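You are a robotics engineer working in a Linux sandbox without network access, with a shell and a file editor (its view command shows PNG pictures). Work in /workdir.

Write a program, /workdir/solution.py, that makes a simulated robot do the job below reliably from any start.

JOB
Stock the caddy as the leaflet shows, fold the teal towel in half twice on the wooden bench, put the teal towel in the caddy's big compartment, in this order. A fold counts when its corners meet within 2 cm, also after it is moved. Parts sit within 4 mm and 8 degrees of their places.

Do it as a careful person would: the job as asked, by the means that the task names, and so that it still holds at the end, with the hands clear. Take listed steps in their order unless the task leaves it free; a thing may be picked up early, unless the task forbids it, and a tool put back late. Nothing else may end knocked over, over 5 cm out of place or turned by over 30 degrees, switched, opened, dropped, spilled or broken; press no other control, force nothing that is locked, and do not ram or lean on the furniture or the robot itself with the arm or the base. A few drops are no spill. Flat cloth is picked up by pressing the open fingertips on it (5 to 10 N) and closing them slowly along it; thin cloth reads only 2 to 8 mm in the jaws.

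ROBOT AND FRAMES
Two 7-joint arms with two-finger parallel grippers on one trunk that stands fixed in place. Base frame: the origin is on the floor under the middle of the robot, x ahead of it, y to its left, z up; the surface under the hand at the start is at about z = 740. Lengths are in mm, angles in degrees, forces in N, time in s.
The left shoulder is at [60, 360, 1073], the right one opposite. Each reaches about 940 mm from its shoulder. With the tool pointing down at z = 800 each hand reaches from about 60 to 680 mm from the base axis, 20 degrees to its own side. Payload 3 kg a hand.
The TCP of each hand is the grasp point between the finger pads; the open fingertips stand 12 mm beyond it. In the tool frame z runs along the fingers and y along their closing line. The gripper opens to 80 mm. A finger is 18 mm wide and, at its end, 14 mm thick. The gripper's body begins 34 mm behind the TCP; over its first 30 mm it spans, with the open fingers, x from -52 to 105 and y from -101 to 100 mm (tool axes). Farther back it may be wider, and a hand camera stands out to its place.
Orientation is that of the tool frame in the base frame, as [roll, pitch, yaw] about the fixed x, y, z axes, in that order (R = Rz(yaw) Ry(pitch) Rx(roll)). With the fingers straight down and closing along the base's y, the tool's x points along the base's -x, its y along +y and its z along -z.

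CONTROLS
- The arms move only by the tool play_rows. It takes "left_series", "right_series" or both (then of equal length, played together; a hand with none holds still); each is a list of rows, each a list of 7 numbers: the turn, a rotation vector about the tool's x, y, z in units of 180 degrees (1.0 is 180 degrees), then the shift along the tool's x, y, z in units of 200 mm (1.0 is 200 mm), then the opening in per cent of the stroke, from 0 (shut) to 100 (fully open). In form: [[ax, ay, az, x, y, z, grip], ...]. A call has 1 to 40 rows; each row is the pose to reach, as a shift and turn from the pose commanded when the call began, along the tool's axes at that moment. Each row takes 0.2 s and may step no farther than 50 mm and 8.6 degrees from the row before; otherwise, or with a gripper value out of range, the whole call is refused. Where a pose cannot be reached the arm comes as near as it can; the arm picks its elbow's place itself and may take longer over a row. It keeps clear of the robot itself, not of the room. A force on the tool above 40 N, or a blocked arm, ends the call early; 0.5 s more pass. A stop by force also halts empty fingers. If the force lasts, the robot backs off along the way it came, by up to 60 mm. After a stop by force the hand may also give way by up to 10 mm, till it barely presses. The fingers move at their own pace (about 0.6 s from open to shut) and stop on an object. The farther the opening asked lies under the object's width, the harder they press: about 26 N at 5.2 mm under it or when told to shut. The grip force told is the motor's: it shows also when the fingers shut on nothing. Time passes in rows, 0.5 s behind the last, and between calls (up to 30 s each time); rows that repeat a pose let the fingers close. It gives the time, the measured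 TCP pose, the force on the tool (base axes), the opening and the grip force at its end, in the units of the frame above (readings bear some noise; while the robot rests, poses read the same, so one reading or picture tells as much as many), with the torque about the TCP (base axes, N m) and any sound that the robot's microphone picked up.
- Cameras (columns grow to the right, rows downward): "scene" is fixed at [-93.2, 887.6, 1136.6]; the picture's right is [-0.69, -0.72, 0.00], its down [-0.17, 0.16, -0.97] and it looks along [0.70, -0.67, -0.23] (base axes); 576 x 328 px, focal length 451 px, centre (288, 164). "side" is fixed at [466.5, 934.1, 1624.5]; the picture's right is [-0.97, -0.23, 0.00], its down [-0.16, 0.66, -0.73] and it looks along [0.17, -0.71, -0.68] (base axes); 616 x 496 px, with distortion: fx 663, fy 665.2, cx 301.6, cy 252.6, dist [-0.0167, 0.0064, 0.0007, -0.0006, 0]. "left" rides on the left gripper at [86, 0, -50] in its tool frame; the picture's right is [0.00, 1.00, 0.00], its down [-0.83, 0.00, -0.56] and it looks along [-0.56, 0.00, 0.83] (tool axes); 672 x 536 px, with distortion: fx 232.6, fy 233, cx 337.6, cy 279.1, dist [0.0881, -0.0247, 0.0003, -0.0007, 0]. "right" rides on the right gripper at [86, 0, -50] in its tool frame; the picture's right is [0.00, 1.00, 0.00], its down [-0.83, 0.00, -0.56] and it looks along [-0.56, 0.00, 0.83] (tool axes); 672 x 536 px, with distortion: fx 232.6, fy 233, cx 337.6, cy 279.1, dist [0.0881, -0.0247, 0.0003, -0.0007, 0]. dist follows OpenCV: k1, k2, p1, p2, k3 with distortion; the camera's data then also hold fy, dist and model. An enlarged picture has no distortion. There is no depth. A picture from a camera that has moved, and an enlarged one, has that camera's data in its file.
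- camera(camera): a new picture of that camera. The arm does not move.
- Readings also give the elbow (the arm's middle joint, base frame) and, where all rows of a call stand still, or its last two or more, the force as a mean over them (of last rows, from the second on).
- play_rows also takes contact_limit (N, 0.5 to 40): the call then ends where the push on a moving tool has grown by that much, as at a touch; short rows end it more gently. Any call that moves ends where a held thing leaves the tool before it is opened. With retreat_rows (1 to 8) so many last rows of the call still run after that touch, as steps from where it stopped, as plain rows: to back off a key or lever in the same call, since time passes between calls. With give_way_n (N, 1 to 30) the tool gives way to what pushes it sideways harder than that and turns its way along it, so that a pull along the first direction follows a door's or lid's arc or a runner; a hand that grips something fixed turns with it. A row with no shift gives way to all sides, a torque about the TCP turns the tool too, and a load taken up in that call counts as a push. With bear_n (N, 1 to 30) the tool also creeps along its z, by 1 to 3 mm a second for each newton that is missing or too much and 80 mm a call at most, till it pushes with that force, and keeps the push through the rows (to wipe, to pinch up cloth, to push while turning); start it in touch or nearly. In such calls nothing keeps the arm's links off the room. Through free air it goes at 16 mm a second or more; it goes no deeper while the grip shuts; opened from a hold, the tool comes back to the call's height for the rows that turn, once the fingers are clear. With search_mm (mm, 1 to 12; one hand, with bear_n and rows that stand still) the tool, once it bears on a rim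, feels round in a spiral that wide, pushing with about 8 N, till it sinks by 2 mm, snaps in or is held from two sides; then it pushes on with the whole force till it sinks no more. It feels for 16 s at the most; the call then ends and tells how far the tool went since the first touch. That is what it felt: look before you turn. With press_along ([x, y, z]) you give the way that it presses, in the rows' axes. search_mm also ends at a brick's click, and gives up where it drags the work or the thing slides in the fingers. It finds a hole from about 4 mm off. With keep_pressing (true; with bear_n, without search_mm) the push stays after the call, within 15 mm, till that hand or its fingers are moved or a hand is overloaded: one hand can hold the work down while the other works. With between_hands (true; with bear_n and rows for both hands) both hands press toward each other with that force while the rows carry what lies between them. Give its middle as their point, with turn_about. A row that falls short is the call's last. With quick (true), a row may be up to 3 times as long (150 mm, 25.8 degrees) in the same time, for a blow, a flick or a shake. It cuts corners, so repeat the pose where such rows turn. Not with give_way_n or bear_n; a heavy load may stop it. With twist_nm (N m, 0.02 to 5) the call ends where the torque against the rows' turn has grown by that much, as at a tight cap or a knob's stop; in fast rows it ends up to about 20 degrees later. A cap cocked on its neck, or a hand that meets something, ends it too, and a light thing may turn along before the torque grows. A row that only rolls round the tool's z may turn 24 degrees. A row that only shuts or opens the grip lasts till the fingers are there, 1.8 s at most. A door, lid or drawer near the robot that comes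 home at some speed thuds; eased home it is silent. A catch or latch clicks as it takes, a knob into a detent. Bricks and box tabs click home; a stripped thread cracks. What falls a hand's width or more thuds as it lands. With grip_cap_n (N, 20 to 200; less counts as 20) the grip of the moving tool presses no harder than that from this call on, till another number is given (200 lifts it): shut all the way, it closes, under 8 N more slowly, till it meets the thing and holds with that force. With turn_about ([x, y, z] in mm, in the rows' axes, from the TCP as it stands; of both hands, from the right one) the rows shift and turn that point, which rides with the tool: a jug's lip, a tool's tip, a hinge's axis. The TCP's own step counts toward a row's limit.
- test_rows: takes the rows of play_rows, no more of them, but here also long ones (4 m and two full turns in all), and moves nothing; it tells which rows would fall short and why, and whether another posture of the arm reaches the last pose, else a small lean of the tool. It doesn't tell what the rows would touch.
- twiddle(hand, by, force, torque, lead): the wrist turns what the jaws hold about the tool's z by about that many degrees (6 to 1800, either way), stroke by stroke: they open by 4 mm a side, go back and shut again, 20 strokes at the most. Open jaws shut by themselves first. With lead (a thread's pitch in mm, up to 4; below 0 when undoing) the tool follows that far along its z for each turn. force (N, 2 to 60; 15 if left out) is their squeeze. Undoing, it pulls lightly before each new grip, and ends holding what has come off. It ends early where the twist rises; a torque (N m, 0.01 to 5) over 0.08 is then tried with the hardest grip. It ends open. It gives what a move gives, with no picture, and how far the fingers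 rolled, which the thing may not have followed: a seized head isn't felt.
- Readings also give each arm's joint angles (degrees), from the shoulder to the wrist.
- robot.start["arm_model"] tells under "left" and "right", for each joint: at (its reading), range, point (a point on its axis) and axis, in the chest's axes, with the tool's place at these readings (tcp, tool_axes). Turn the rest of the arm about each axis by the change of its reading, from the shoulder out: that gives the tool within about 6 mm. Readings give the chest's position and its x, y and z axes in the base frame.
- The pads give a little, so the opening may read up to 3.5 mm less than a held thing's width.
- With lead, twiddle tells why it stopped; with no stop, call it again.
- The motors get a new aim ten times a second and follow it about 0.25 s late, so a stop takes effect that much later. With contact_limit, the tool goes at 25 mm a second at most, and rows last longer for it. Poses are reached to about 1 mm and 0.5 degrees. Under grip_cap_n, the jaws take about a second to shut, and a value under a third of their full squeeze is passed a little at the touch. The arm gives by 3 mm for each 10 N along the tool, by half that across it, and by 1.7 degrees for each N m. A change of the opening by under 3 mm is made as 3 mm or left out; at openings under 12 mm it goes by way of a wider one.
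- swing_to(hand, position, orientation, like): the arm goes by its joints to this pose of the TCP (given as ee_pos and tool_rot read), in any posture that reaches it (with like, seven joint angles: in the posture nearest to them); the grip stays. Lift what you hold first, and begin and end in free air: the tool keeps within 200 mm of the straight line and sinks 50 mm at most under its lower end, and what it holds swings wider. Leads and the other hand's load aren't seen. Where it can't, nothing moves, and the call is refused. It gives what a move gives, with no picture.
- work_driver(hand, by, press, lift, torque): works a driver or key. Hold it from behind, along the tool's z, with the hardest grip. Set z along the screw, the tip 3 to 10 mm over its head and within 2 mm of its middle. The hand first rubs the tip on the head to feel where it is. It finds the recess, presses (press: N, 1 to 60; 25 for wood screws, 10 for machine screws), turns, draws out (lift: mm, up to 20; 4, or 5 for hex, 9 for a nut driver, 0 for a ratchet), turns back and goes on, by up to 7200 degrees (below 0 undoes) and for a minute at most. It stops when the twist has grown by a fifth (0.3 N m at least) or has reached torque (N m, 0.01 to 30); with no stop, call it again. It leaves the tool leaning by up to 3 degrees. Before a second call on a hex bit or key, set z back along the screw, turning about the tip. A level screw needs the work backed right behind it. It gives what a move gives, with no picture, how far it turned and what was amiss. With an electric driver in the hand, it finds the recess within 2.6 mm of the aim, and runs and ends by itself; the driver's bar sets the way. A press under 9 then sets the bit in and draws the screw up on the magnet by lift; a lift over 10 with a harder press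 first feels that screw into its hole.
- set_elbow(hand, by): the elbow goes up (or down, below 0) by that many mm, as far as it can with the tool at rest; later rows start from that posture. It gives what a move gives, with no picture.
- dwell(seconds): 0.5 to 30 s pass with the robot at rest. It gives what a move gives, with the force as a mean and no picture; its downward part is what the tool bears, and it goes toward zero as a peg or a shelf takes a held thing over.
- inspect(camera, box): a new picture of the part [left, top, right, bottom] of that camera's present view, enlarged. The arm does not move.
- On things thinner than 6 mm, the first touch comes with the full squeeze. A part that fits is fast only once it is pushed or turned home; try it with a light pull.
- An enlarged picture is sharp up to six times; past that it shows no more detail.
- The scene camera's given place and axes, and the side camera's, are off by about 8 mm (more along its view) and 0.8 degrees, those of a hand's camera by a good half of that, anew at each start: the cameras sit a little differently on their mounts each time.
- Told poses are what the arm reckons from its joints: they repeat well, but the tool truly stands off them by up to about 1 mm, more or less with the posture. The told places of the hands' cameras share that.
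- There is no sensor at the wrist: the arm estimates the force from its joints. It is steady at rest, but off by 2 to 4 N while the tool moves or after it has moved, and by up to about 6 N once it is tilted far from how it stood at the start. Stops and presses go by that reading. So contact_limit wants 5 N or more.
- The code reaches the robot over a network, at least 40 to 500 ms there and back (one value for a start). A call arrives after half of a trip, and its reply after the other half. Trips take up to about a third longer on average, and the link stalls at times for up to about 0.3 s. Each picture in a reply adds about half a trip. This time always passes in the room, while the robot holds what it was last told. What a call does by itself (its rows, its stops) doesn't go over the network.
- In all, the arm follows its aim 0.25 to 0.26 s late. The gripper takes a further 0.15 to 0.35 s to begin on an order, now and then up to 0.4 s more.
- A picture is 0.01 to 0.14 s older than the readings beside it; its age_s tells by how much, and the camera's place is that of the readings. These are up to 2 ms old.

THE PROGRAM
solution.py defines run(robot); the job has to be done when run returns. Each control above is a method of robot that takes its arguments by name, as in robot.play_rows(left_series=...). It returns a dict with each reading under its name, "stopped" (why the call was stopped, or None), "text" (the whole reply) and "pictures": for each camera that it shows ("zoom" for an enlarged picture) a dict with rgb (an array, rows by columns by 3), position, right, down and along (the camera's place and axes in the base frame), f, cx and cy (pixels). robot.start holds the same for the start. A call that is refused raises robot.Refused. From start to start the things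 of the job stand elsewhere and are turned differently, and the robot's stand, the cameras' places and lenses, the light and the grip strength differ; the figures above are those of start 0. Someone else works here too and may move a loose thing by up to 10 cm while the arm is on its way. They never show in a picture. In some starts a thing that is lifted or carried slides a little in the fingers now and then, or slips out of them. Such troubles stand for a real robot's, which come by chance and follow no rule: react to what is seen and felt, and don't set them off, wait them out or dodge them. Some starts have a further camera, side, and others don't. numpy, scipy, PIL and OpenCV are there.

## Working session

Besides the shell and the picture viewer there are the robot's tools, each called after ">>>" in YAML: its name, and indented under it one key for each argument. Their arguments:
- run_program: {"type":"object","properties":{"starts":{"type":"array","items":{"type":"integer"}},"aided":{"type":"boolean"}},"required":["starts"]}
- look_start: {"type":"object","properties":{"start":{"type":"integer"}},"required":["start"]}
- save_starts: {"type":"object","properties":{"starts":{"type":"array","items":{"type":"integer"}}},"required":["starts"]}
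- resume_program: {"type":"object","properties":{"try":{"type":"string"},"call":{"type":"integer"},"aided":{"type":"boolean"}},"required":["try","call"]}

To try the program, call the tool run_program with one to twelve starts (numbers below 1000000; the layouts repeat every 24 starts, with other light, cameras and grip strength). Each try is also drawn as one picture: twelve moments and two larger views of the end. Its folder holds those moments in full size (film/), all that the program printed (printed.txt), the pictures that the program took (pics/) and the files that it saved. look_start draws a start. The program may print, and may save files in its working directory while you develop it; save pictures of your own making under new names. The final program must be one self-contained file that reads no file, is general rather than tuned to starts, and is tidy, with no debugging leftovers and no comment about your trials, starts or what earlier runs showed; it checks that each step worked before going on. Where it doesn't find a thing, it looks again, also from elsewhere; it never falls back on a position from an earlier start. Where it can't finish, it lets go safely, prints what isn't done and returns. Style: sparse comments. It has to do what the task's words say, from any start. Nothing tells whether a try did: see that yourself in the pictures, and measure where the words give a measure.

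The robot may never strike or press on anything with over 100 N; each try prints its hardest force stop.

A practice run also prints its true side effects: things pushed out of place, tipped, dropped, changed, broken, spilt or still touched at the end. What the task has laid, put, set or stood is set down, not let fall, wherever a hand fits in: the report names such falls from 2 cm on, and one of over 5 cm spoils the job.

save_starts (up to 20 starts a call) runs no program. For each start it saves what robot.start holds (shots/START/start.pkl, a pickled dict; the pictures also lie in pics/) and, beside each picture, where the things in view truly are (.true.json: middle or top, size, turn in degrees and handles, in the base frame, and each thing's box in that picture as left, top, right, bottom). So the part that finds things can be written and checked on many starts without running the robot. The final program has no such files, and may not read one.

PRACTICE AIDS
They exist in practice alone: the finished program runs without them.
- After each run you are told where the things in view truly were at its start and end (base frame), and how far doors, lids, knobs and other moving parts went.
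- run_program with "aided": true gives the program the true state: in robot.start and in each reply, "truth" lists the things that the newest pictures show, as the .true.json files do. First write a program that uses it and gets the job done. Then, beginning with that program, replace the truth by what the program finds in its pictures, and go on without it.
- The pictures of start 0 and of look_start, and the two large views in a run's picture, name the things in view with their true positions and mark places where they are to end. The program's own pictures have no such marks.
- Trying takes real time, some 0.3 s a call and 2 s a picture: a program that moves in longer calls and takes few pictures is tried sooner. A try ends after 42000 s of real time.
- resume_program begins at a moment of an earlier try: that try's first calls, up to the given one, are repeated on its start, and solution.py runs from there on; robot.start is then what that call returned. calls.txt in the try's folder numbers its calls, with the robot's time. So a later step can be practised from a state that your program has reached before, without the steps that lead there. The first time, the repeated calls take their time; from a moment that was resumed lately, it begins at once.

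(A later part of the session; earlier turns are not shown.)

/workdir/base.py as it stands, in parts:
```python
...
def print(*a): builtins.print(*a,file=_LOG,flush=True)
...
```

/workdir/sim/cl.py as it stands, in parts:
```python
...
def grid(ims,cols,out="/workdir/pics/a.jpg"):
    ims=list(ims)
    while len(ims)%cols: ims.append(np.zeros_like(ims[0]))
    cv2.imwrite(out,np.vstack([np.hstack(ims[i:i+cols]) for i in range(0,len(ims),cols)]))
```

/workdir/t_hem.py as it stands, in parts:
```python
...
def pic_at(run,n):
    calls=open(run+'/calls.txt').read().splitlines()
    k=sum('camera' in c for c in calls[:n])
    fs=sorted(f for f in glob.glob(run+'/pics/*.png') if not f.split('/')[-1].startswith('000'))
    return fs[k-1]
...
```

```bash
cd /workdir && grep -v " test \|guess\|spotted\|TRUTH" runs/068_start152/log.txt | sed -n '1,/STOCKING DONE/p' | grep -B8 -A8 "stopped\|located" | cut -c1-185 | head -110
```

```text
 68 129.0 STOCKED yellow
 70 129.0 transfer left red 5.8 refused 0 grasp [650,336,762] [-0.7,-28] 0.0 place [804,143,828] [1.7,62]
 72 132.9 before grasp [573,337,758] [2.2,-0.4,0] clarity 27.7 like 10.0
 75 139.3 holds 11.8 [-0.1,0.5,-0.6]
 77 139.3 hover [1.7,61.6] early 5.0 merit 5.4
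 79 146.1 follow [0,0,0] swing 0.0 clar 27.1
 79 146.1   TRUE tilt 0 err prior [1.1,2,-0.3] fit [1.1,2,-0.3] 0.4
 79 146.1 caddy [-2,2.4] -0.2 aim [0.5,0.3,-0.5] 64.8 miss [0.8,2.9,-29.7]
 81 151.7 stopped stopped in row 9 (left hand): the arm was blocked; the commanded pose is now the measured one
 81 151.7 sunk 30.7 of 35.0 [2.5,1.5,1.7] [55.2,70.5,-45.6,98.3,11.4,-26,43.7]
 82 151.7 follow [0,0.3,0] swing 0.0 clar 28.2
 82 151.7   TRUE tilt 0 err prior [1,1.2,-0.3] fit [1,1.5,-0.3] 0.4
 82 151.7 verify [0.1,-0.9,1]
 87 161.0 in place? red [-1.1,-0.1,0] 22.1 7.9
 87 161.0 STOCKED red
 89 161.0 transfer left orange 10.1 refused 0 grasp [820,456,848] [-55.8,52] 0.0 place [839,-5,846] [19.9,52]
 91 166.1 before grasp [819,463,743] [-1.1,6.7,0] clarity 18.0 like 4.0
 94 171.0 holds 22.1 [-0.7,-0,0.5]
 96 171.0 hover [19.9,51.9] early -0.0 merit 9.6
 98 177.8 follow [0,0,0] swing 0.0 clar 25.4
 98 177.8   TRUE tilt 1 err prior [1.2,0.2,-9.5] fit [1.2,0.2,-9.5] 0.3
 98 177.8 caddy [1.3,2.5] -0.3 aim [0.2,-0.2,-0.1] 64.0 miss [2.3,0.2,-28]
100 182.4 stopped stopped in row 3 (left hand): the force on the tool changed by as much as was asked; the commanded pose now lies on the row's line, as far along as the tool got
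100 182.4 sunk -4.4 of 40.0 [1.6,1.7,0.9] [64.3,85.9,-69.5,61.8,36.3,31.3,51.5]
102 183.7 follow [-0.3,0,0.3] swing -0.2 clar 25.2
102 183.7   TRUE tilt 1 err prior [1.3,-0.2,-9.7] fit [1.2,-0.2,-9.5] 0.4
102 183.7 caddy [0.4,-0.4] 0.1 aim [-0.3,-0.4,0.4] 57.8 miss [-0.7,0.1,-27.5]
104 188.1 stopped stopped in row 4 (left hand): the force on the tool changed by as much as was asked; the commanded pose now lies on the row's line, as far along as the tool got
104 188.1 sunk -4.2 of 40.0 [1.4,2.6,-0.2] [64.4,85.5,-68.9,62.2,35.4,30.9,51.9]
106 189.3 follow [-0.7,0,0.7] swing -0.6 clar 24.6
106 189.3   TRUE tilt 1 err prior [2.1,0,-9.8] fit [1.8,0,-9.6] 0.8
106 189.3 caddy [0.1,-0.3] 0.1 aim [-0.3,-0.3,0.3] 62.0 miss [0.1,0.1,-28.1]
108 194.1 stopped stopped in row 4 (left hand): the force on the tool changed by as much as was asked; the commanded pose now lies on the row's line, as far along as the tool got
108 194.1 sunk -4.5 of 40.0 [0.4,1.7,-0.9] [63.6,85.2,-68.4,61.5,34.4,30.9,52.3]
110 195.3 follow [-1,0.1,0.8] swing -0.8 clar 24.2
110 195.3   TRUE tilt 1 err prior [1.9,-0.1,-9.4] fit [1.5,-0,-9.3] 0.9
110 195.3 caddy [-0.3,0.2] -0.1 aim [-0.1,-0.3,0.2] 62.4 miss [-2.4,-1,-27.1]
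112 199.9 stopped stopped in row 4 (left hand): the force on the tool changed by as much as was asked; the commanded pose now lies on the row's line, as far along as the tool got
112 199.9 sunk -4.3 of 40.0 [1,2.1,0.1] [64.7,84.6,-67.9,63.1,33.6,30.3,52.6]
120 217.0 caddy votes 5.5
131 236.6 located orange from [819,463] at [823,453,743] [0,0,10] 31.0
133 236.6 transfer left orange 10.0 refused 0 grasp [823,453,848] [-92,-52] 0.0 place [840,-6,846] [-160,-52]
135 250.1 before grasp [823,455,743] [-0.4,1.5,0] clarity 19.5 like 6.8
138 255.3 holds 21.4 [-0.2,0.1,0.9]
140 255.3 hover [-160,-52] early 0.0 merit 8.9
142 262.0 follow [-1.4,-0,0.8] swing -0.2 clar 42.8
142 262.0   TRUE tilt 0 err prior [5.4,-0.7,-4.2] fit [4.1,-0.7,-3.3] 0.2
142 262.0 caddy [0.1,2.6] 0.1 aim [0.8,-0.3,3.6] 36.8 miss [0.3,3.1,-22.3]
144 267.2 stopped stopped in row 10 (left hand): the force on the tool changed by as much as was asked; the commanded pose now lies on the row's line, as far along as the tool got
144 267.2 sunk 34.5 of 40.0 [0.7,1.7,0.1] [24.5,66.7,8.8,55.3,-75.8,43.6,-82.3]
145 267.2 follow [-2.5,0,1.4] swing -0.3 clar 46.9
145 267.2   TRUE tilt 0 err prior [5,-0.9,-3.9] fit [2.7,-0.9,-2.3] 0.3
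145 267.2 verify [0.2,-0.1,-2.9]
150 278.3 in place? orange [-2.1,0.5,0] 15.5 4.0
150 278.3 STOCKED orange
152 278.3 transfer left blue 13.6 refused 0 grasp [856,299,848] [-22.4,15] 0.0 place [789,205,846] [-30,15]
154 283.5 before grasp [855,303,743] [-1.1,3.8,0] clarity 19.2 like 6.2
--
188 337.4 STOCKED purple
190 337.4 transfer left pink 14.0 refused 0 grasp [795,346,787] [-55.1,0] 0.0 place [664,-51,787] [-70.2,0]
192 342.3 before grasp [789,359,744] [-6.4,12.9,0] clarity 14.4 like 8.5
195 348.0 holds 41.3 [-0.2,-0.3,-0.1]
197 348.0 hover [-70.2,-0.1] early 0.0 merit 14.0
199 353.8 follow [0,0,0] swing 0.0 clar 21.2
199 353.8   TRUE tilt 0 err prior [-12.9,1.2,0.4] fit [-12.9,1.2,0.4] 0.4
199 353.8 caddy [0.9,1.2] -0.3 aim [0.3,-0.1,0.3] 32.3 miss [-0,1.7,-29.3]
201 357.9 stopped stopped in row 3 (left hand): the force on the tool changed by as much as was asked; the commanded pose now lies on the row's line, as far along as the tool got
201 357.9 sunk -10.0 of 17.0 [1.4,-0.4,-0.6] [21.1,52.3,17.1,79.5,-17.5,50.9,-26.8]
203 359.0 follow [1.8,0.2,-2.2] swing 3.8 clar 19.6
203 359.0   TRUE tilt 5 err prior [-15,0.7,0.1] fit [-14.8,0.9,-2] 3.8
203 359.0 caddy [0.3,-0.3] 0.2 aim [-0.3,0.3,0.8] 22.6 miss [0.2,-3.1,-30.2]
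204 359.0 hover [-70.1,3.8] early 0.0 merit 11.9
207 364.4 stopped stopped in row 3 (left hand): the force on the tool changed by as much as was asked; the commanded pose now lies on the row's line, as far along as the tool got
207 364.4 sunk -11.8 of 17.0 [1.1,0.1,-0.8] [19.3,51.1,18.3,83.2,-16.5,45.6,-28.1]
209 365.5 follow [4.5,0.2,-2.8] swing 11.5 clar 16.9
209 365.5   TRUE tilt 12 err prior [-17.5,1.1,0.8] fit [-17.8,1.3,-1.2] 11.7
209 365.5 caddy [0.5,0.3] -0.3 aim [2.2,2,2.8] 21.7 miss [4.5,-2.3,-28]
210 365.5 hover [-61.1,15.3] early 5.0 merit 10.2
213 371.2 stopped stopped in row 3 (left hand): the force on the tool changed by as much as was asked; the commanded pose now lies on the row's line, as far along as the tool got
213 371.2 sunk -15.5 of 12.0 [0.1,-1.2,0.7] [16.3,48.2,19.1,93.3,-13.4,27,-22.4]
215 372.4 follow [29.7,0.1,-1.2] swing 15.4 clar 20.7
215 372.4   TRUE tilt 10 err prior [-21.7,2.1,0.5] fit [2,2.2,1.9] 15.2
215 372.4 caddy [-0.3,0.3] 0.3 aim [0.4,-1.4,-1.4] 31.0 miss [9,-22.3,-22.9]
216 372.4 hover [-70.1,30.9] early 0.0 merit 11.2
219 378.9 sunk 16.7 of 17.0 [1.7,-1.1,0.5] [4.4,55.5,31.4,97.3,-11.3,10.8,-40.4]
220 378.9 follow [-21.5,0.2,8.9] swing -3.0 clar 18.8
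220 378.9   TRUE tilt 6 err prior [2.1,1.1,2.1] fit [-18.3,1.3,10.3] 3.0
220 378.9 verify [8.2,-21,2.2]
228 396.3 caddy votes 5.6
239 414.7 located pink from [788,359] at [779,372,751] [-2.6,0.9,9.6] 27.3
241 414.7 transfer left pink 14.0 refused 0 grasp [768,376,792] [-19.8,16.2] 0.0 place [661,-51,787] [-88.4,0]
243 427.8 before grasp [770,382,751] [-9.3,10,0] clarity 13.9 like 3.5
245 431.4 caddy votes 5.7
256 449.9 located pink from [768,375] at [764,359,826] [1.4,4.3,-8.9] 26.4
258 449.9 transfer left pink 11.2 refused 0 grasp [770,378,787] [88.2,-64.4] -8.0 place [693,99,766] [-0,0]
260 449.9 transfer left pink 10.2 refused 0 grasp [770,378,787] [88.2,-64.4] -8.0 place [687,113,766] [45,0]
262 449.9 transfer left pink 11.2 refused 0 grasp [770,378,787] [88.2,-64.4] -8.0 place [687,86,766] [-45,0]
264 449.9 transfer left pink 5.5 refused 0 grasp [770,378,787] [88.2,-64.4] -8.0 place [674,118,766] [90,0]
266 449.9 transfer left pink 0.5 refused 0 grasp [674,118,766] [-90,28] 0.0 place [661,-51,792] [-241,-62]
269 471.0 before grasp [767,359,826] [3.2,-0.1,0] clarity 18.1 like 4.5
272 476.1 holds 43.5 [0.5,0.1,-0.1]
274 476.1 hover [90,-0.2] early 0.0 merit 5.5
276 481.9 follow [0,0,0] swing 0.0 clar 40.6
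276 481.9   TRUE tilt 79 err prior [33,-3.1,-5.7] fit [33,-3.1,-5.7] 90.2
278 485.9 stopped stopped in row 3 (left hand): the force on the tool changed by as much as was asked; the commanded pose now lies on the row's line, as far along as the tool got
278 485.9 sunk -1.5 of 4 [0.2,0.1,0.8] [26,45,-5,100,7,36,107]
289 503.5 located pink from [674,125] at [669,158,766] [0.8,-10,0.2] 41.0
291 503.5 transfer left pink 6.0 refused 0 grasp [672,115,766] [-85.8,-47.1] -8.9 place [661,-51,797] [-115,42]
293 515.8 before grasp [669,158,766] [-0.1,0.1,0] clarity 46.0 like 10.0
296 521.4 holds 42.7 [-0.4,-0,0.3]
```

```bash
cd /workdir && grep "mount\|spotted\|marks" runs/068_start152/log.txt | head -24 | cut -c1-100 | tr '\n' ';'; python3 - <<'EOF'
import sys; sys.argv=['x']
exec(open('/workdir/t_hem.py').read().split("if __name__")[0])
run='runs/068_start152'
L=open(run+'/log.txt').read().splitlines()
n=[int(l.split()[0]) for l in L if 'spotted' in l][0]
print(n,[pic_at(run,k) for k in (n,91,192,243)])
ims=[cv2.resize(cv2.imread(pic_at(run,k)),None,fx=1.4,fy=1.4,interpolation=cv2.INTER_CUBIC) for k in (n,91,192,243)]
grid(ims,2)
EOF
```

```text
 11  19.6 marks 28; 11  19.6 mount [-4.8,2.5,8.6,0.2,-0.4,-0.4] 30.8; 20  39.5 marks 28; 20  39.5 mount [-4.7,-3.6,1.6,-0.2,-0.2,0.5] 19.1; 27  57.4 spotted pink 22.3; 27  57.4 spotted green 39.6; 27  57.4 spotted purple 28.8; 27  57.4 spotted orange 28.9; 27  57.4 spotted yellow 38.6; 27  57.4 spotted red 39.2; 27  57.4 spotted blue 27.3; 30  61.8 spotted pink 26.6; 30  61.8 spotted green 38.1; 30  61.8 spotted purple 31.0; 30  61.8 spotted orange 27.2; 30  61.8 spotted yellow 31.7; 30  61.8 spotted red 36.5; 30  61.8 spotted blue 15.6;123 222.8 spotted orange 28.0;123 222.8 spotted purple 28.2;123 222.8 spotted blue 27.8;123 222.8 spotted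 pink 22.3;231 401.7 spotted pink 20.6;248 436.9 spotted pink 24.6;27 ['runs/068_start152/pics/036_left.png', 'runs/068_start152/pics/114_left.png', 'runs/068_start152/pics/227_left.png', 'runs/068_start152/pics/282_left.png']
```

View /workdir/pics/a.jpg

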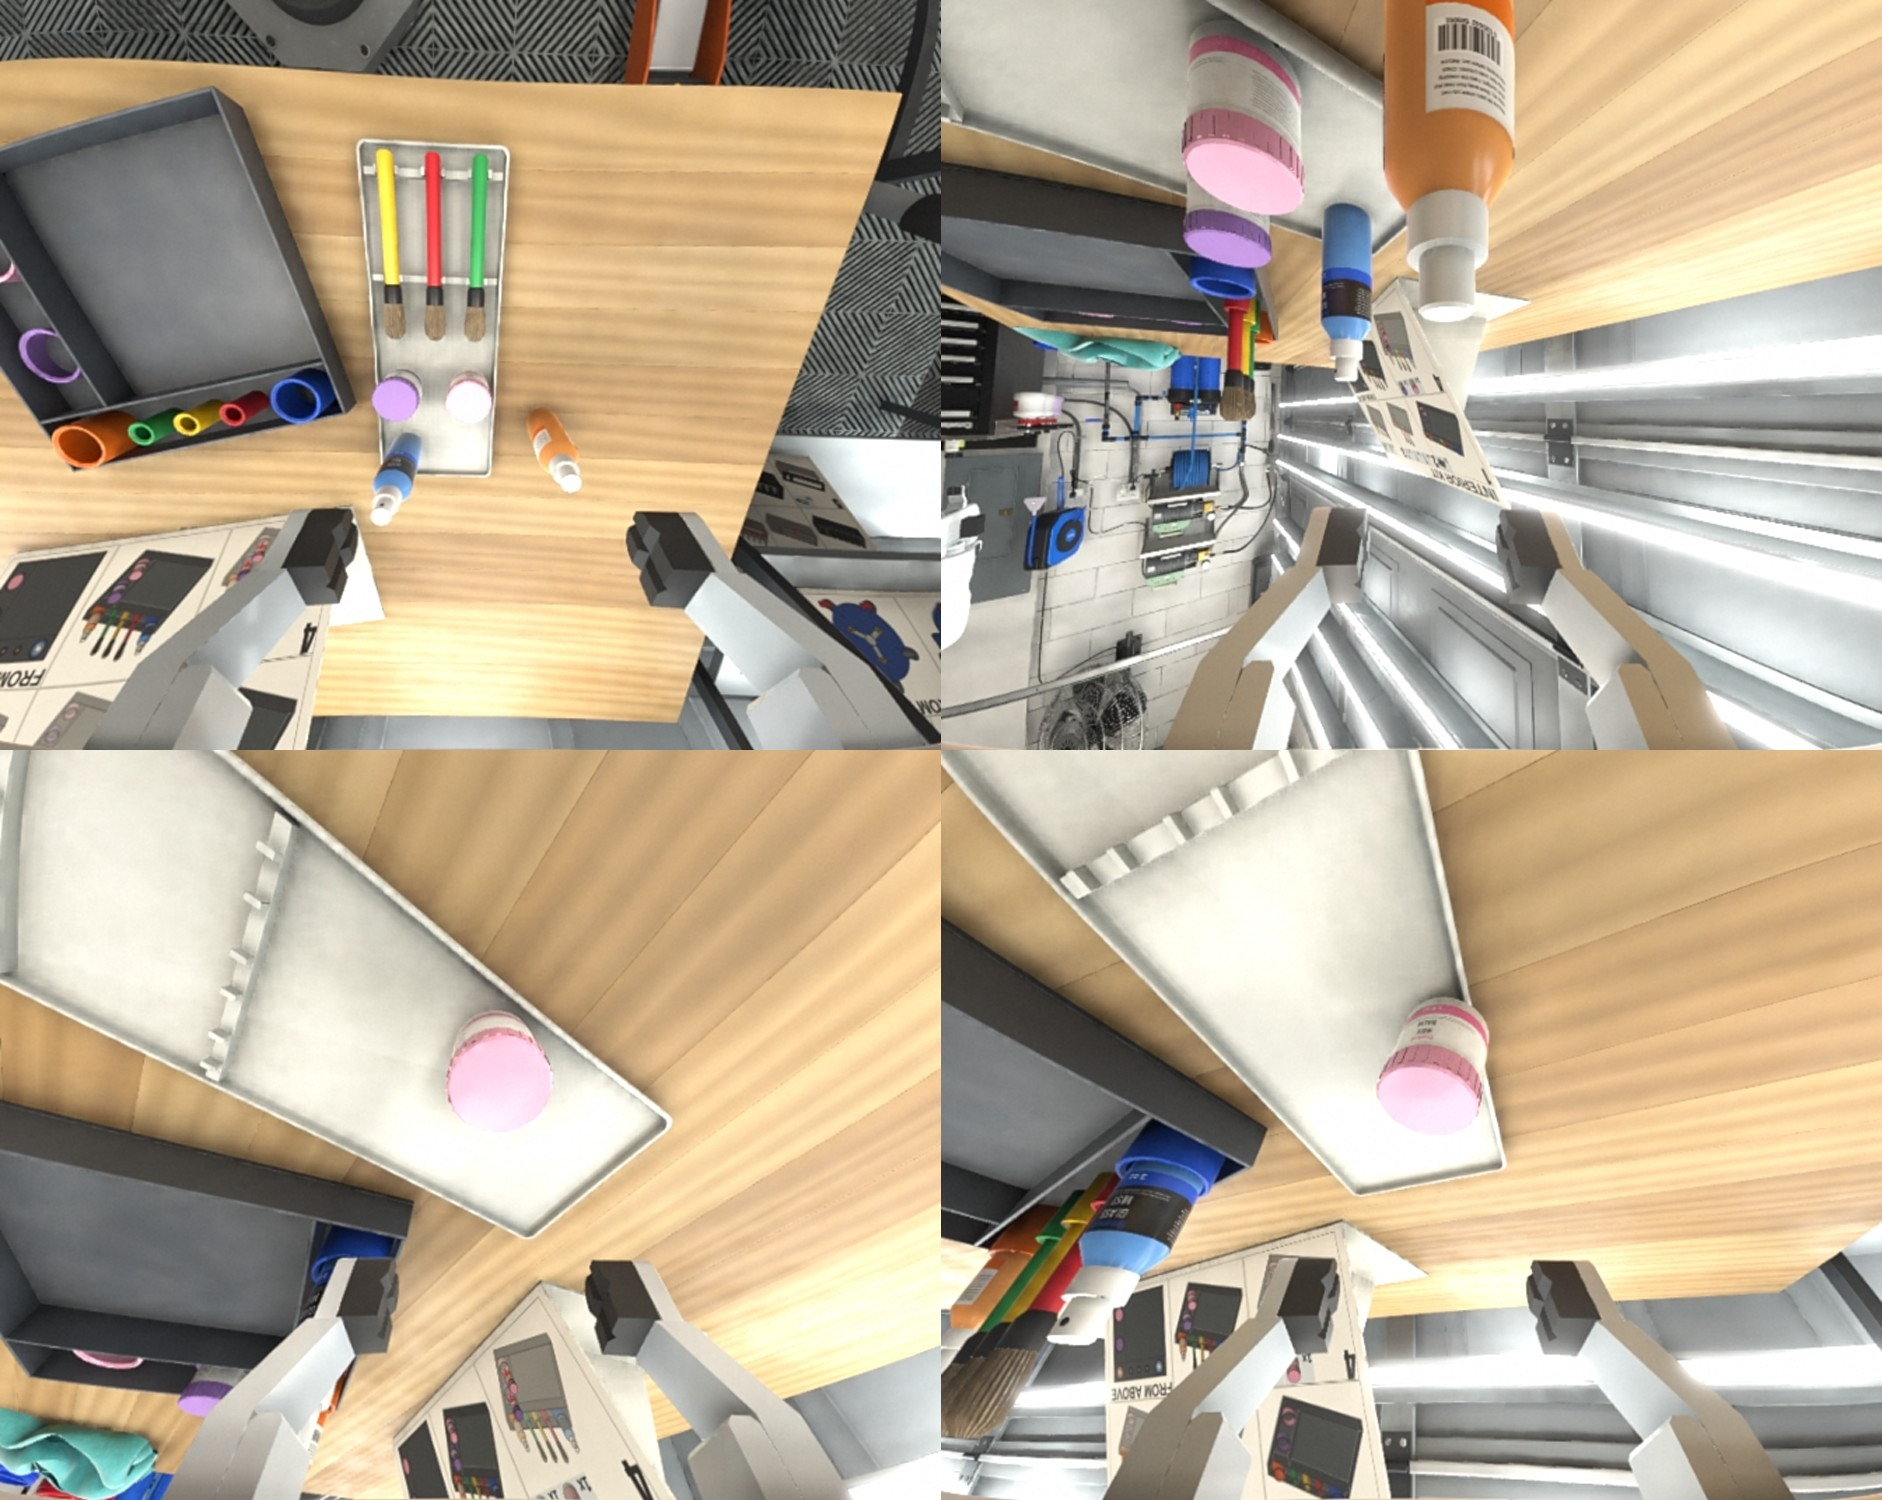

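```bash
cd /workdir && cat > t_pre.py <<'EOF'
import re,sys,numpy as np
rows=[]
for run in sys.argv[1:]:
    L=[l for l in open(run+'/log.txt').read().splitlines() if ' test ' not in l]
    tr=None
    for i,l in enumerate(L):
        if ' transfer ' in l: tr=l.split()
        if 'before grasp' in l:
            w=l.split(); nxt=[x for x in L[i+1:i+9]]
            if not any(' holds ' in x for x in nxt[:2]): continue
            t=next((x for x in nxt if 'TRUE tilt' in x),None)
            if t is None: continue
            e=np.array(eval(t.split()[7])); fit=np.array(eval(t.split()[9]))
            trs=[x.split() for x in L[:i] if ' transfer ' in x]; col=trs[-1][4]
            hv=next((x.split() for x in nxt if ' hover ' in x),None)
            rows.append((run[5:],int(w[0]),col,eval(w[5]),float(w[7]),float(w[9]),e,np.linalg.norm(e),np.linalg.norm(fit),trs[-1][10]))
print(len(rows))
for kind in (('red','yellow','green'),('blue','orange'),('pink','purple')):
    r=[x for x in rows if x[2] in kind]; print(kind,len(r),'err pct',np.percentile([x[7] for x in r],(50,90,97)).round(1),'clarity pct',np.percentile([x[4] for x in r],(2,10,50)).round(1),'move',np.percentile([np.linalg.norm(x[3]) for x in r],(50,90,98)).round(1))
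for x in rows:
    if min(x[7],x[8])>4.5: print(*x[:7],round(x[8],1),x[9])
EOF
python3 t_pre.py runs/068_* runs/067_* runs/066_* runs/060_*
```

```text
342
('red', 'yellow', 'green') 139 err pct [1.5 2.2 2.9] clarity pct [24.2 25.  28. ] move [0.9 1.8 2.5]
('blue', 'orange') 103 err pct [2.5 5.  5.8] clarity pct [18.  18.9 20.4] move [1.6 3.2 5.6]
('pink', 'purple') 100 err pct [1.3 2.7 4. ] clarity pct [16.3 17.6 19.7] move [1.1 2.3 5.3]
068_start145 125 orange [-3.3, 3.8, 0] 23.0 10.0 [ 1.   2.2 -4.5] 5.1 [1.9,42]
068_start150 88 orange [-1.5, 0.9, 0] 22.1 10.0 [ 3.5  1.2 -4. ] 5.4 [-4.1,15]
068_start152 91 orange [-1.1, 6.7, 0] 18.0 4.0 [ 1.2  0.2 -9.5] 9.6 [-55.8,52]
068_start152 135 orange [-0.4, 1.5, 0] 19.5 6.8 [ 5.4 -0.7 -4.2] 5.3 [-92,-52]
068_start152 192 pink [-6.4, 12.9, 0] 14.4 8.5 [-12.9   1.2   0.4] 13.0 [-55.1,0]
068_start152 269 pink [3.2, -0.1, 0] 18.1 4.5 [33.  -3.1 -5.7] 33.6 [-90,28]
068_start158 93 orange [-0.6, 2.2, 0] 21.8 10.0 [ 2.6  0.9 -3.7] 4.6 [112,30]
068_start161 117 orange [0.4, 5.6, 0] 20.0 4.0 [ 0.   0.8 -5.7] 5.8 [-64,52]
068_start165 167 orange [0.2, 1.6, 0] 21.0 10.0 [ 2.8 -0.3 -3.7] 4.6 [3.7,15]
067_start155 107 orange [-0.2, 3.1, 0] 21.2 10.0 [ 3.3  0.1 -4.4] 5.5 [-22.9,15]
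067_start157 88 orange [-1.1, 4.2, 0] 22.3 10.0 [ 2.7  1.9 -3.6] 4.9 [-15.2,15]
067_start159 128 orange [-1.6, 0.9, 0] 21.6 10.0 [ 2.1 -1.1 -5.2] 5.7 [-0.2,30]
066_start121 117 orange [-1.8, 2.2, 0] 22.1 10.0 [ 2.   0.7 -4.6] 5.1 [10.8,30]
066_start122 98 orange [-1.5, 2, 0] 21.1 4.0 [-3.  -0.6 -7. ] 5.1 [-37.2,52]
066_start128 88 orange [-0.2, 6, 0] 18.5 4.0 [-0.2 -0.2 -4.6] 4.6 [-65,52]
066_start137 201 orange [-3.5, 1.3, 0] 22.9 4.0 [ 0.2 -0.3 -5.6] 5.6 [-18.9,52]
066_start141 144 orange [-2, 1.8, 0] 21.5 10.0 [ 1.4 -1.5 -4.7] 5.1 [3.6,30]
060_start109 185 purple [6.2, 0.1, 0] 16.3 6.2 [6.1 1.3 2.4] 6.7 [90,-48]
060_start118 88 orange [-1.8, 2.7, 0] 20.6 10.0 [ 2.8  0.1 -3.7] 4.6 [-2.2,15]
```

```bash
cd /workdir && cat build.sh && wc -l src/*.py && cat src/a_core.py src/b_hands.py
```

```text
#!/bin/bash
# build.sh [probe.py] : src + dev + probe -> solution.py ; build.sh final : src only
if [ "$1" = final ]; then cat src/*.py > solution.py; else cat src/*.py dev.py $1 > solution.py; fi
python3 -m py_compile solution.py
   174 src/a_core.py
   218 src/b_hands.py
   139 src/c_outline.py
   481 src/d_find.py
    87 src/e_room.py
   443 src/f_stock.py
   537 src/g_towel.py
    32 src/h_run.py
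  2111 total
"""Stock the caddy as its leaflet shows, fold the teal towel twice and put it into the caddy."""
from copy import copy
from dataclasses import dataclass, field, replace
from itertools import product, zip_longest

import cv2
import numpy as np
from scipy import ndimage
from scipy.optimize import least_squares
from scipy.spatial.transform import Rotation

LEFT, RIGHT = "left", "right"
SHOULDER = {LEFT: np.array([60.0, 360.0, 1073.0]), RIGHT: np.array([60.0, -360.0, 1073.0])}
BENCH_Z = 740.0
CLEAR_Z, ALOFT_Z = 960.0, 1030.0
OPEN = 80.0
UP = np.array([0.0, 0.0, 1.0])
CAMERA_AT = np.array([86.0, 0.0, -50.0])
CAMERA_LOOKS = np.array([-0.56, 0.0, 0.83])


class Failed(Exception):
    pass


def note(*words):
    pass


# ---------------------------------------------------------------- geometry

def unit(v):
    v = np.asarray(v, float)
    return v / max(np.linalg.norm(v), 1e-9)


def dist(a, b):
    return float(np.linalg.norm(np.asarray(a, float) - b))


def at(xy, z):
    return np.array([xy[0], xy[1], z], float)


def heading(v):
    return float(np.degrees(np.arctan2(v[1], v[0])))


def toward(angle):
    return np.array([np.cos(np.radians(angle)), np.sin(np.radians(angle))])


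def leftward(v):
    return np.array([-v[1], v[0]])


def wrap(angle):
    return (angle + 180.0) % 360.0 - 180.0


def about(axis, angle):
    return Rotation.from_euler(axis, angle, degrees=True).as_matrix()


def turn_between(a, b):
    return float(np.degrees(Rotation.from_matrix(a.T @ b).magnitude()))


def tool(yaw, tilt=0.0):
    """Fingers down, camera on the side away from `yaw`; a tilt swings the fingers toward `yaw`."""
    return about("z", yaw) @ about("y", -tilt) @ np.diag([-1.0, 1.0, -1.0])


# ---------------------------------------------------------------- pictures

class View:
    """A picture with its camera. `mount` corrects the camera's place and turn, in its own axes."""

    def __init__(self, picture, mount=None):
        self.rgb = np.ascontiguousarray(picture["rgb"][:, :, :3])
        self.told_at = np.array(picture["position"], float)
        axes = np.array([picture["right"], picture["down"], picture["along"]], float).T
        self.told_axes = Rotation.from_matrix(axes).as_matrix()
        self.f = np.array([picture["f"], picture.get("fy", picture["f"])], float)
        self.c = np.array([picture["cx"], picture["cy"]], float) - 0.5
        self.lens = np.array(picture.get("dist", np.zeros(5)), float)
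        self.clear, self.known_slopes = np.ones(self.rgb.shape[:2], np.uint8), {}
        self.remount(np.zeros(6) if mount is None else mount)

    def remount(self, mount):
        self.eye = self.told_at + self.told_axes @ mount[:3]
        self.axes = self.told_axes @ Rotation.from_rotvec(mount[3:], degrees=True).as_matrix()

    def balance(self, gains):
        """Takes out a colour cast; what is blown out stays so."""
        rgb = self.rgb.astype(np.float32)
        self.rgb = np.clip(np.maximum(rgb * gains, 3 * rgb - 510) + 0.5, 0, 255).astype(np.uint8)
        return self

    def seen_from(self, pose):
        """The same picture, with the camera's place told in the tool's axes."""
        view = copy(self)
        view.eye, view.axes = (self.eye - pose.p) @ pose.R, pose.R.T @ self.axes
        return view

    def project(self, points):
        q = (np.asarray(points, float) - self.eye) @ self.axes
        depth = np.maximum(q[..., 2], 1e-3)
        x, y = q[..., 0] / depth, q[..., 1] / depth
        r2 = np.minimum(x * x + y * y, 4.0)
        k1, k2, p1, p2, k3 = self.lens
        gain = 1 + r2 * (k1 + r2 * (k2 + r2 * k3))
        u = x * gain + 2 * p1 * x * y + p2 * (r2 + 2 * x * x)
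        v = y * gain + p1 * (r2 + 2 * y * y) + 2 * p2 * x * y
        return np.stack([u, v], -1) * self.f + self.c

    def shows(self, points, margin=3):
        uv = self.project(points)
        ahead = (np.asarray(points) - self.eye) @ self.axes[:, 2] > 10
        return ahead & ((uv > margin) & (uv < np.array(self.rgb.shape[1::-1]) - margin)).all(-1)

    def rays(self, pixels):
        pixels = np.asarray(pixels, float)
        k = np.array([[self.f[0], 0, self.c[0]], [0, self.f[1], self.c[1]], [0, 0, 1]])
        xy = cv2.undistortPoints(pixels.reshape(-1, 1, 2), k, self.lens).reshape(-1, 2)
        d = np.column_stack([xy, np.ones(len(xy))]) @ self.axes.T
        return (d / np.linalg.norm(d, axis=1, keepdims=True)).reshape(pixels.shape[:-1] + (3,))

    def on_level(self, pixels, z):
        d = self.rays(pixels)
        return self.eye + d * ((z - self.eye[2]) / np.minimum(d[..., 2], -1e-3))[..., None]

    def slopes(self, blur):
        blur = round(blur, 1)
        if blur not in self.known_slopes:
            soft = cv2.GaussianBlur(self.rgb.astype(np.float32), (0, 0), blur)
            self.known_slopes[blur] = [cv2.Sobel(soft, cv2.CV_32F, k, 1 - k, scale=0.125) * self.clear[..., None] for k in (1, 0)]
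        return self.known_slopes[blur]

    def cover(self, points):
        """Leaves the edges within these points' outline out of account."""
        self.known_slopes = {}
        cv2.fillConvexPoly(self.clear, cv2.convexHull(np.clip(self.project(points), -5000, 5000).astype(np.int32)), 0)

    def sample(self, image, points):
        uv = self.project(points).astype(np.float32)
        return cv2.remap(image, uv[..., 0], uv[..., 1], cv2.INTER_LINEAR, borderValue=0)


class Plan:
    """A grid on the bench: rows run along x, columns along y."""

    def __init__(self, low, high, pitch=1.0):
        self.low, self.pitch = np.array(low, float), pitch
        self.xy = np.stack(np.meshgrid(np.arange(low[0], high[0], pitch), np.arange(low[1], high[1], pitch),
                                       indexing="ij"), -1)

    def draw(self, view, image, z):
        return view.sample(image, np.dstack([self.xy, np.full(self.xy.shape[:2], z)]))

    def outline(self, mask):
        contours, _ = cv2.findContours(mask.astype(np.uint8), cv2.RETR_EXTERNAL, cv2.CHAIN_APPROX_NONE)
        if not contours:
            return None
        line = max(contours, key=cv2.contourArea)[:, 0, ::-1] * self.pitch + self.low
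        return line if cv2.contourArea(line.astype(np.float32), True) > 0 else line[::-1]


def tealness(rgb):
    """Above 0.5 where the picture shows the towel."""
    r, g, b = cv2.split(cv2.GaussianBlur(rgb.astype(np.float32), (0, 0), 0.7))
    green = (g - r) / (g + r + 12)
    blue = (b - g) / (b + g + 12)
    return np.clip(np.minimum(green / 0.24, np.minimum((0.17 - blue) / 0.12, (blue + 0.26) / 0.16)), 0, 1)


# ---------------------------------------------------------------- moving

class To:
    """A waypoint; what is left out stays as it was. The grip is the opening in mm."""

    def __init__(self, p=None, R=None, grip=None):
        self.p, self.R, self.grip = None if p is None else np.array(p, float), R, grip

    def after(self, last):
        return To(*(old if new is None else new for new, old in
                    ((self.p, last.p), (self.R, last.R), (self.grip, last.grip))))


TOOL = To(np.zeros(3), np.eye(3))
PARKED = {LEFT: To((400, 560, 1050), tool(0)), RIGHT: To((400, -560, 1050), tool(0))}
PARKED_POSTURE = {LEFT: [-20, 0, 0, 130, 0, 60, -20], RIGHT: [20, 0, 0, 130, 0, 60, 20]}
SHORT = "out of reach"
FINGER_GREY = np.array([1.015, 1.005, 0.98])


def between(a, b, share):
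    turn = Rotation.from_matrix(a.R.T @ b.R).as_rotvec() * share
    return To(a.p + (b.p - a.p) * share, a.R @ Rotation.from_rotvec(turn).as_matrix(), b.grip)


def wrist(hand, p, R):
    """Where the wrist stands when it is as near to the shoulder as this pose allows."""
    axis = R[:, 2]
    flange = p - 207 * axis
    back = SHOULDER[hand] - flange
    return flange + 88 * unit(back - axis * (back @ axis))


def slack(hand, p, R):
    """How much farther the arm could stretch."""
    return 712 - dist(wrist(hand, np.asarray(p, float), R), SHOULDER[hand])


def posture(hand, p, R):
    """The easiest posture of the arm at a pose: its room to the joints' ends and to full stretch, and its wrist's place."""
    roll = np.repeat(np.arange(-208, 119, 2.0), 2)
    out = -np.column_stack(toward(roll if hand == LEFT else -roll)) @ R[:, :2].T
    joint = p - 207 * R[:, 2] - 88 * out
    span = np.linalg.norm(joint - SHOULDER[hand], axis=1)
    line = (joint - SHOULDER[hand]) / span[:, None]
    a, b = line @ R[:, 2], (line * out).sum(1)
    with np.errstate(invalid="ignore"):
        cone = np.arccos((392.8 ** 2 + span ** 2 - 326.6 ** 2) / (2 * 392.8 * span)) + 0.2116
        bend = np.arctan2(b, a) + np.resize([1, -1], len(roll)) * np.arccos(np.cos(cone) / np.hypot(a, b))
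        forearm = np.outer(np.cos(bend), R[:, 2]) + np.sin(bend)[:, None] * out
        hinge = np.cross(line, forearm) / np.sin(cone)[:, None]
        twist = np.degrees(np.arccos((hinge * np.cross(out, R[:, 2])).sum(1).clip(-1, 1)))
        swing = np.degrees(np.arccos(((hinge * np.cross(UP, line)).sum(1) / np.hypot(*line.T[:2])).clip(-1, 1)))
    room = np.minimum.reduce([160 - twist, wrap(np.degrees(bend)) + 20, roll + 205, 115 - roll, 60 - swing, 716 - span])
    ease = np.nan_to_num(np.minimum(0.6 * room, 14) - swing / 15 - twist / 120, nan=-99)
    return ease.max(), joint[ease.argmax()]


def bearing(hand, p):
    return heading(p[:2] - SHOULDER[hand][:2])


def yaw_and_tilt(hand, p, R):
    """The angles of `tool` for this pose, the yaw taken within the turn that the wrist has."""
    middle = bearing(hand, p) + (-45 if hand == LEFT else 45)
    yaw = middle + wrap(heading(R[:, 1]) - 90 - middle)
    return np.array([yaw, np.degrees(np.arctan2(R[:2, 2] @ toward(yaw), -R[2, 2]))])


def route(hand, start, end, height):
    """Waypoints that go up to a clear height, over (drawn in where the arm would be too short) and down.

    The hand turns while it leans least, which keeps the wrist from folding over."""
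    a, b = (at(w.p, max(w.p[2], height)) for w in (start, end))
    first, last = (yaw_and_tilt(hand, w.p, w.R) for w in (start, end))
    spare = min(slack(hand, a, start.R), slack(hand, b, end.R))
    path = [To(a, start.R)] * int(a[2] > start.p[2] + 1)
    count = int(max(dist(a, b) / 120, np.abs(last - first).max() / 22)) + 1
    for share in np.arange(1, count) / count:
        yawed = share ** 0.5 if abs(last[1]) > abs(first[1]) else 1 - (1 - share) ** 0.5
        p, R = a + (b - a) * share, tool(*first + (last - first) * (yawed, share))
        while slack(hand, p, R) < min(spare + 120 * min(share, 1 - share), 40):
            p = p - at(toward(bearing(hand, p)), 0) * 4
        path.append(To(p, R))
    return path + [To(b, end.R, end.grip)] + [end] * int(b[2] > end.p[2] + 1)


def viewpoint(hand, target, far, turn=0.0, tilt=-10.0, lowest=CLEAR_Z):
    """A pose whose camera looks at the target, more aslant where the arm is too short."""
    for lean in np.arange(tilt, 40, 5) if abs(turn) < 120 else np.arange(tilt, -56, -5):
        R = tool(bearing(hand, target) + turn, lean)
        p = target - R @ (far * CAMERA_LOOKS + CAMERA_AT)
        p = p + R @ CAMERA_LOOKS * min(0, (lowest - p[2]) / (R[2] @ CAMERA_LOOKS))
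        if slack(hand, p, R) > 25:
            break
    return To(p, R)


class Hands:
    def __init__(self, robot):
        self.robot = robot
        self.read = robot.start if "t" in robot.start else robot.dwell(seconds=0.5)
        self.grip = {h: min(self.width(h), OPEN) if self.width(h) > 12 else 0.0 for h in SHOULDER}
        self.sunk = {h: np.zeros(3) for h in SHOULDER}
        self.mount, self.gains = {h: np.zeros(6) for h in SHOULDER}, {}

    def p(self, hand):
        return np.array(self.read[hand + "_ee_pos"], float)

    def R(self, hand):
        return about("xyz", self.read[hand + "_tool_rot"])

    def width(self, hand):
        return float(self.read[hand + "_width"])

    def now(self, hand):
        return To(self.p(hand) + self.sunk[hand], self.R(hand), self.grip[hand])

    def look(self, hand):
        """A picture from the hand's camera. The grey fingers in its first one tell the camera's colour cast."""
        view = View(self.robot.camera(camera=hand)["pictures"][hand], self.mount[hand])
        if hand not in self.gains:
            spots = [(11, side * (self.width(hand) / 2 + y), z) for side, y, z in product((1, -1), (12, 14, 16), range(-30, -19, 2))]
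            grey = np.median(view.seen_from(self.now(hand)).sample(view.rgb, np.array([spots]))[0], axis=0) + 1
            self.gains[hand] = np.clip(FINGER_GREY * grey.mean() / grey, 0.8, 1.25)
        return view.balance(self.gains[hand])

    def steps(self, paths, step, turn):
        last = {h: self.now(h) for h in paths}
        steps = {h: [] for h in paths}
        for k in range(max(map(len, paths.values()))):
            aim = {h: (path[k] if k < len(path) else To()).after(last[h]) for h, path in paths.items()}
            n = max(max(dist(aim[h].p, last[h].p) / step, turn_between(aim[h].R, last[h].R) / turn) for h in paths)
            n = max(int(np.ceil(n)), 1)
            for h in paths:
                steps[h] += [between(last[h], aim[h], i / n) for i in range(1, n + 1)]
            last = aim
        return steps

    def rows(self, hand, steps):
        now = self.now(hand)
        return [[float(v) for v in (*Rotation.from_matrix(now.R.T @ s.R).as_rotvec() / np.pi,
                                    *now.R.T @ (s.p - now.p) / 200, s.grip * 100 / OPEN)] for s in steps]

    def move(self, paths, step=42.0, turn=7.5, **options):
        """Plays the hands' waypoints side by side; returns why the move was stopped, or None."""
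        steps = self.steps(paths, step, turn)
        total = len(next(iter(steps.values())))
        for first in range(0, total, 38):
            part = {h: s[first:first + 38] for h, s in steps.items()}
            series = {h + "_series": self.rows(h, s) for h, s in part.items()}
            self.read = self.robot.play_rows(**series, **options)
            for h, s in part.items():
                self.grip[h] = s[-1].grip
                way = self.R(h) @ options.get("press_along", UP)
                self.sunk[h] = way * 0.33 * options.get("bear_n", 0)
            if self.read["stopped"]:
                note("stopped", self.read["stopped"])
                return self.read["stopped"]
            if any(dist(self.p(h), s[-1].p) > 8 or turn_between(self.R(h), s[-1].R) > 5 for h, s in part.items()):
                if not options or first + 38 < total:
                    note("short", *[(h, s[-1].p, self.p(h), self.read[h + "_joint angles"]) for h, s in part.items()][0])
                    return SHORT
        return None

    def can(self, hand, path):
        last, steps = self.now(hand), []
        for waypoint in path:
            last = waypoint.after(last)
            steps.append(last)
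        rows = np.array(self.rows(hand, steps))
        for before, turn in zip(rows[:, :3], rows[1:, :3]):
            # past half a turn, the rotation vectors have to run on without a jump
            turn[:] = min(turn, turn - 2 * unit(turn), key=lambda way: dist(way, before))
        try:
            reply = self.robot.test_rows(**{hand + "_series": rows.tolist()})["text"]
        except self.robot.Refused:
            return False
        if "every row" not in reply: note("test", reply[:120])
        return "every row is in reach" in reply

    def go(self, hand, *path, **options):
        return self.move({hand: list(path)}, **options)

    def travel(self, hand, end, height=CLEAR_Z):
        """Goes over everything to a pose; an arm that is wound up or gets stuck starts afresh from its parking place."""
        if self.wound_up(hand) or self.go(hand, *route(hand, self.now(hand), end, height)):
            self.park(hand)
            stop = self.go(hand, *route(hand, self.now(hand), end, height))
            if stop and dist(self.p(hand), end.p) > 40:
                raise Failed(f"the {hand} hand could not go on ({stop})")

    def wound_up(self, hand):
        angles = np.abs(self.read[hand + "_joint angles"])
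        return max(angles[0], angles[2]) > 140

    def rise(self, hand, z, **options):
        if self.p(hand)[2] < z:
            return self.go(hand, To(at(self.p(hand), z)), **options)

    def set_grip(self, hand, grip):
        self.go(hand, *[To(grip=grip)] * 3)
        return self.width(hand)

    def swing(self, hand, pose, like):
        """Goes by the joints, high over the bench, into the posture nearest to `like`."""
        self.rise(hand, ALOFT_Z)
        angles = Rotation.from_matrix(pose.R).as_euler("xyz", degrees=True)
        self.read = self.robot.swing_to(hand=hand, position=pose.p.tolist(), orientation=angles.tolist(), like=like)
        self.sunk[hand] = np.zeros(3)
        note("swing", hand, self.read[hand + "_joint angles"], self.read["stopped"])
        if self.read["stopped"]:
            raise Failed(f"the {hand} hand met something on its way")

    def park(self, hand):
        self.swing(hand, PARKED[hand], PARKED_POSTURE[hand])
```

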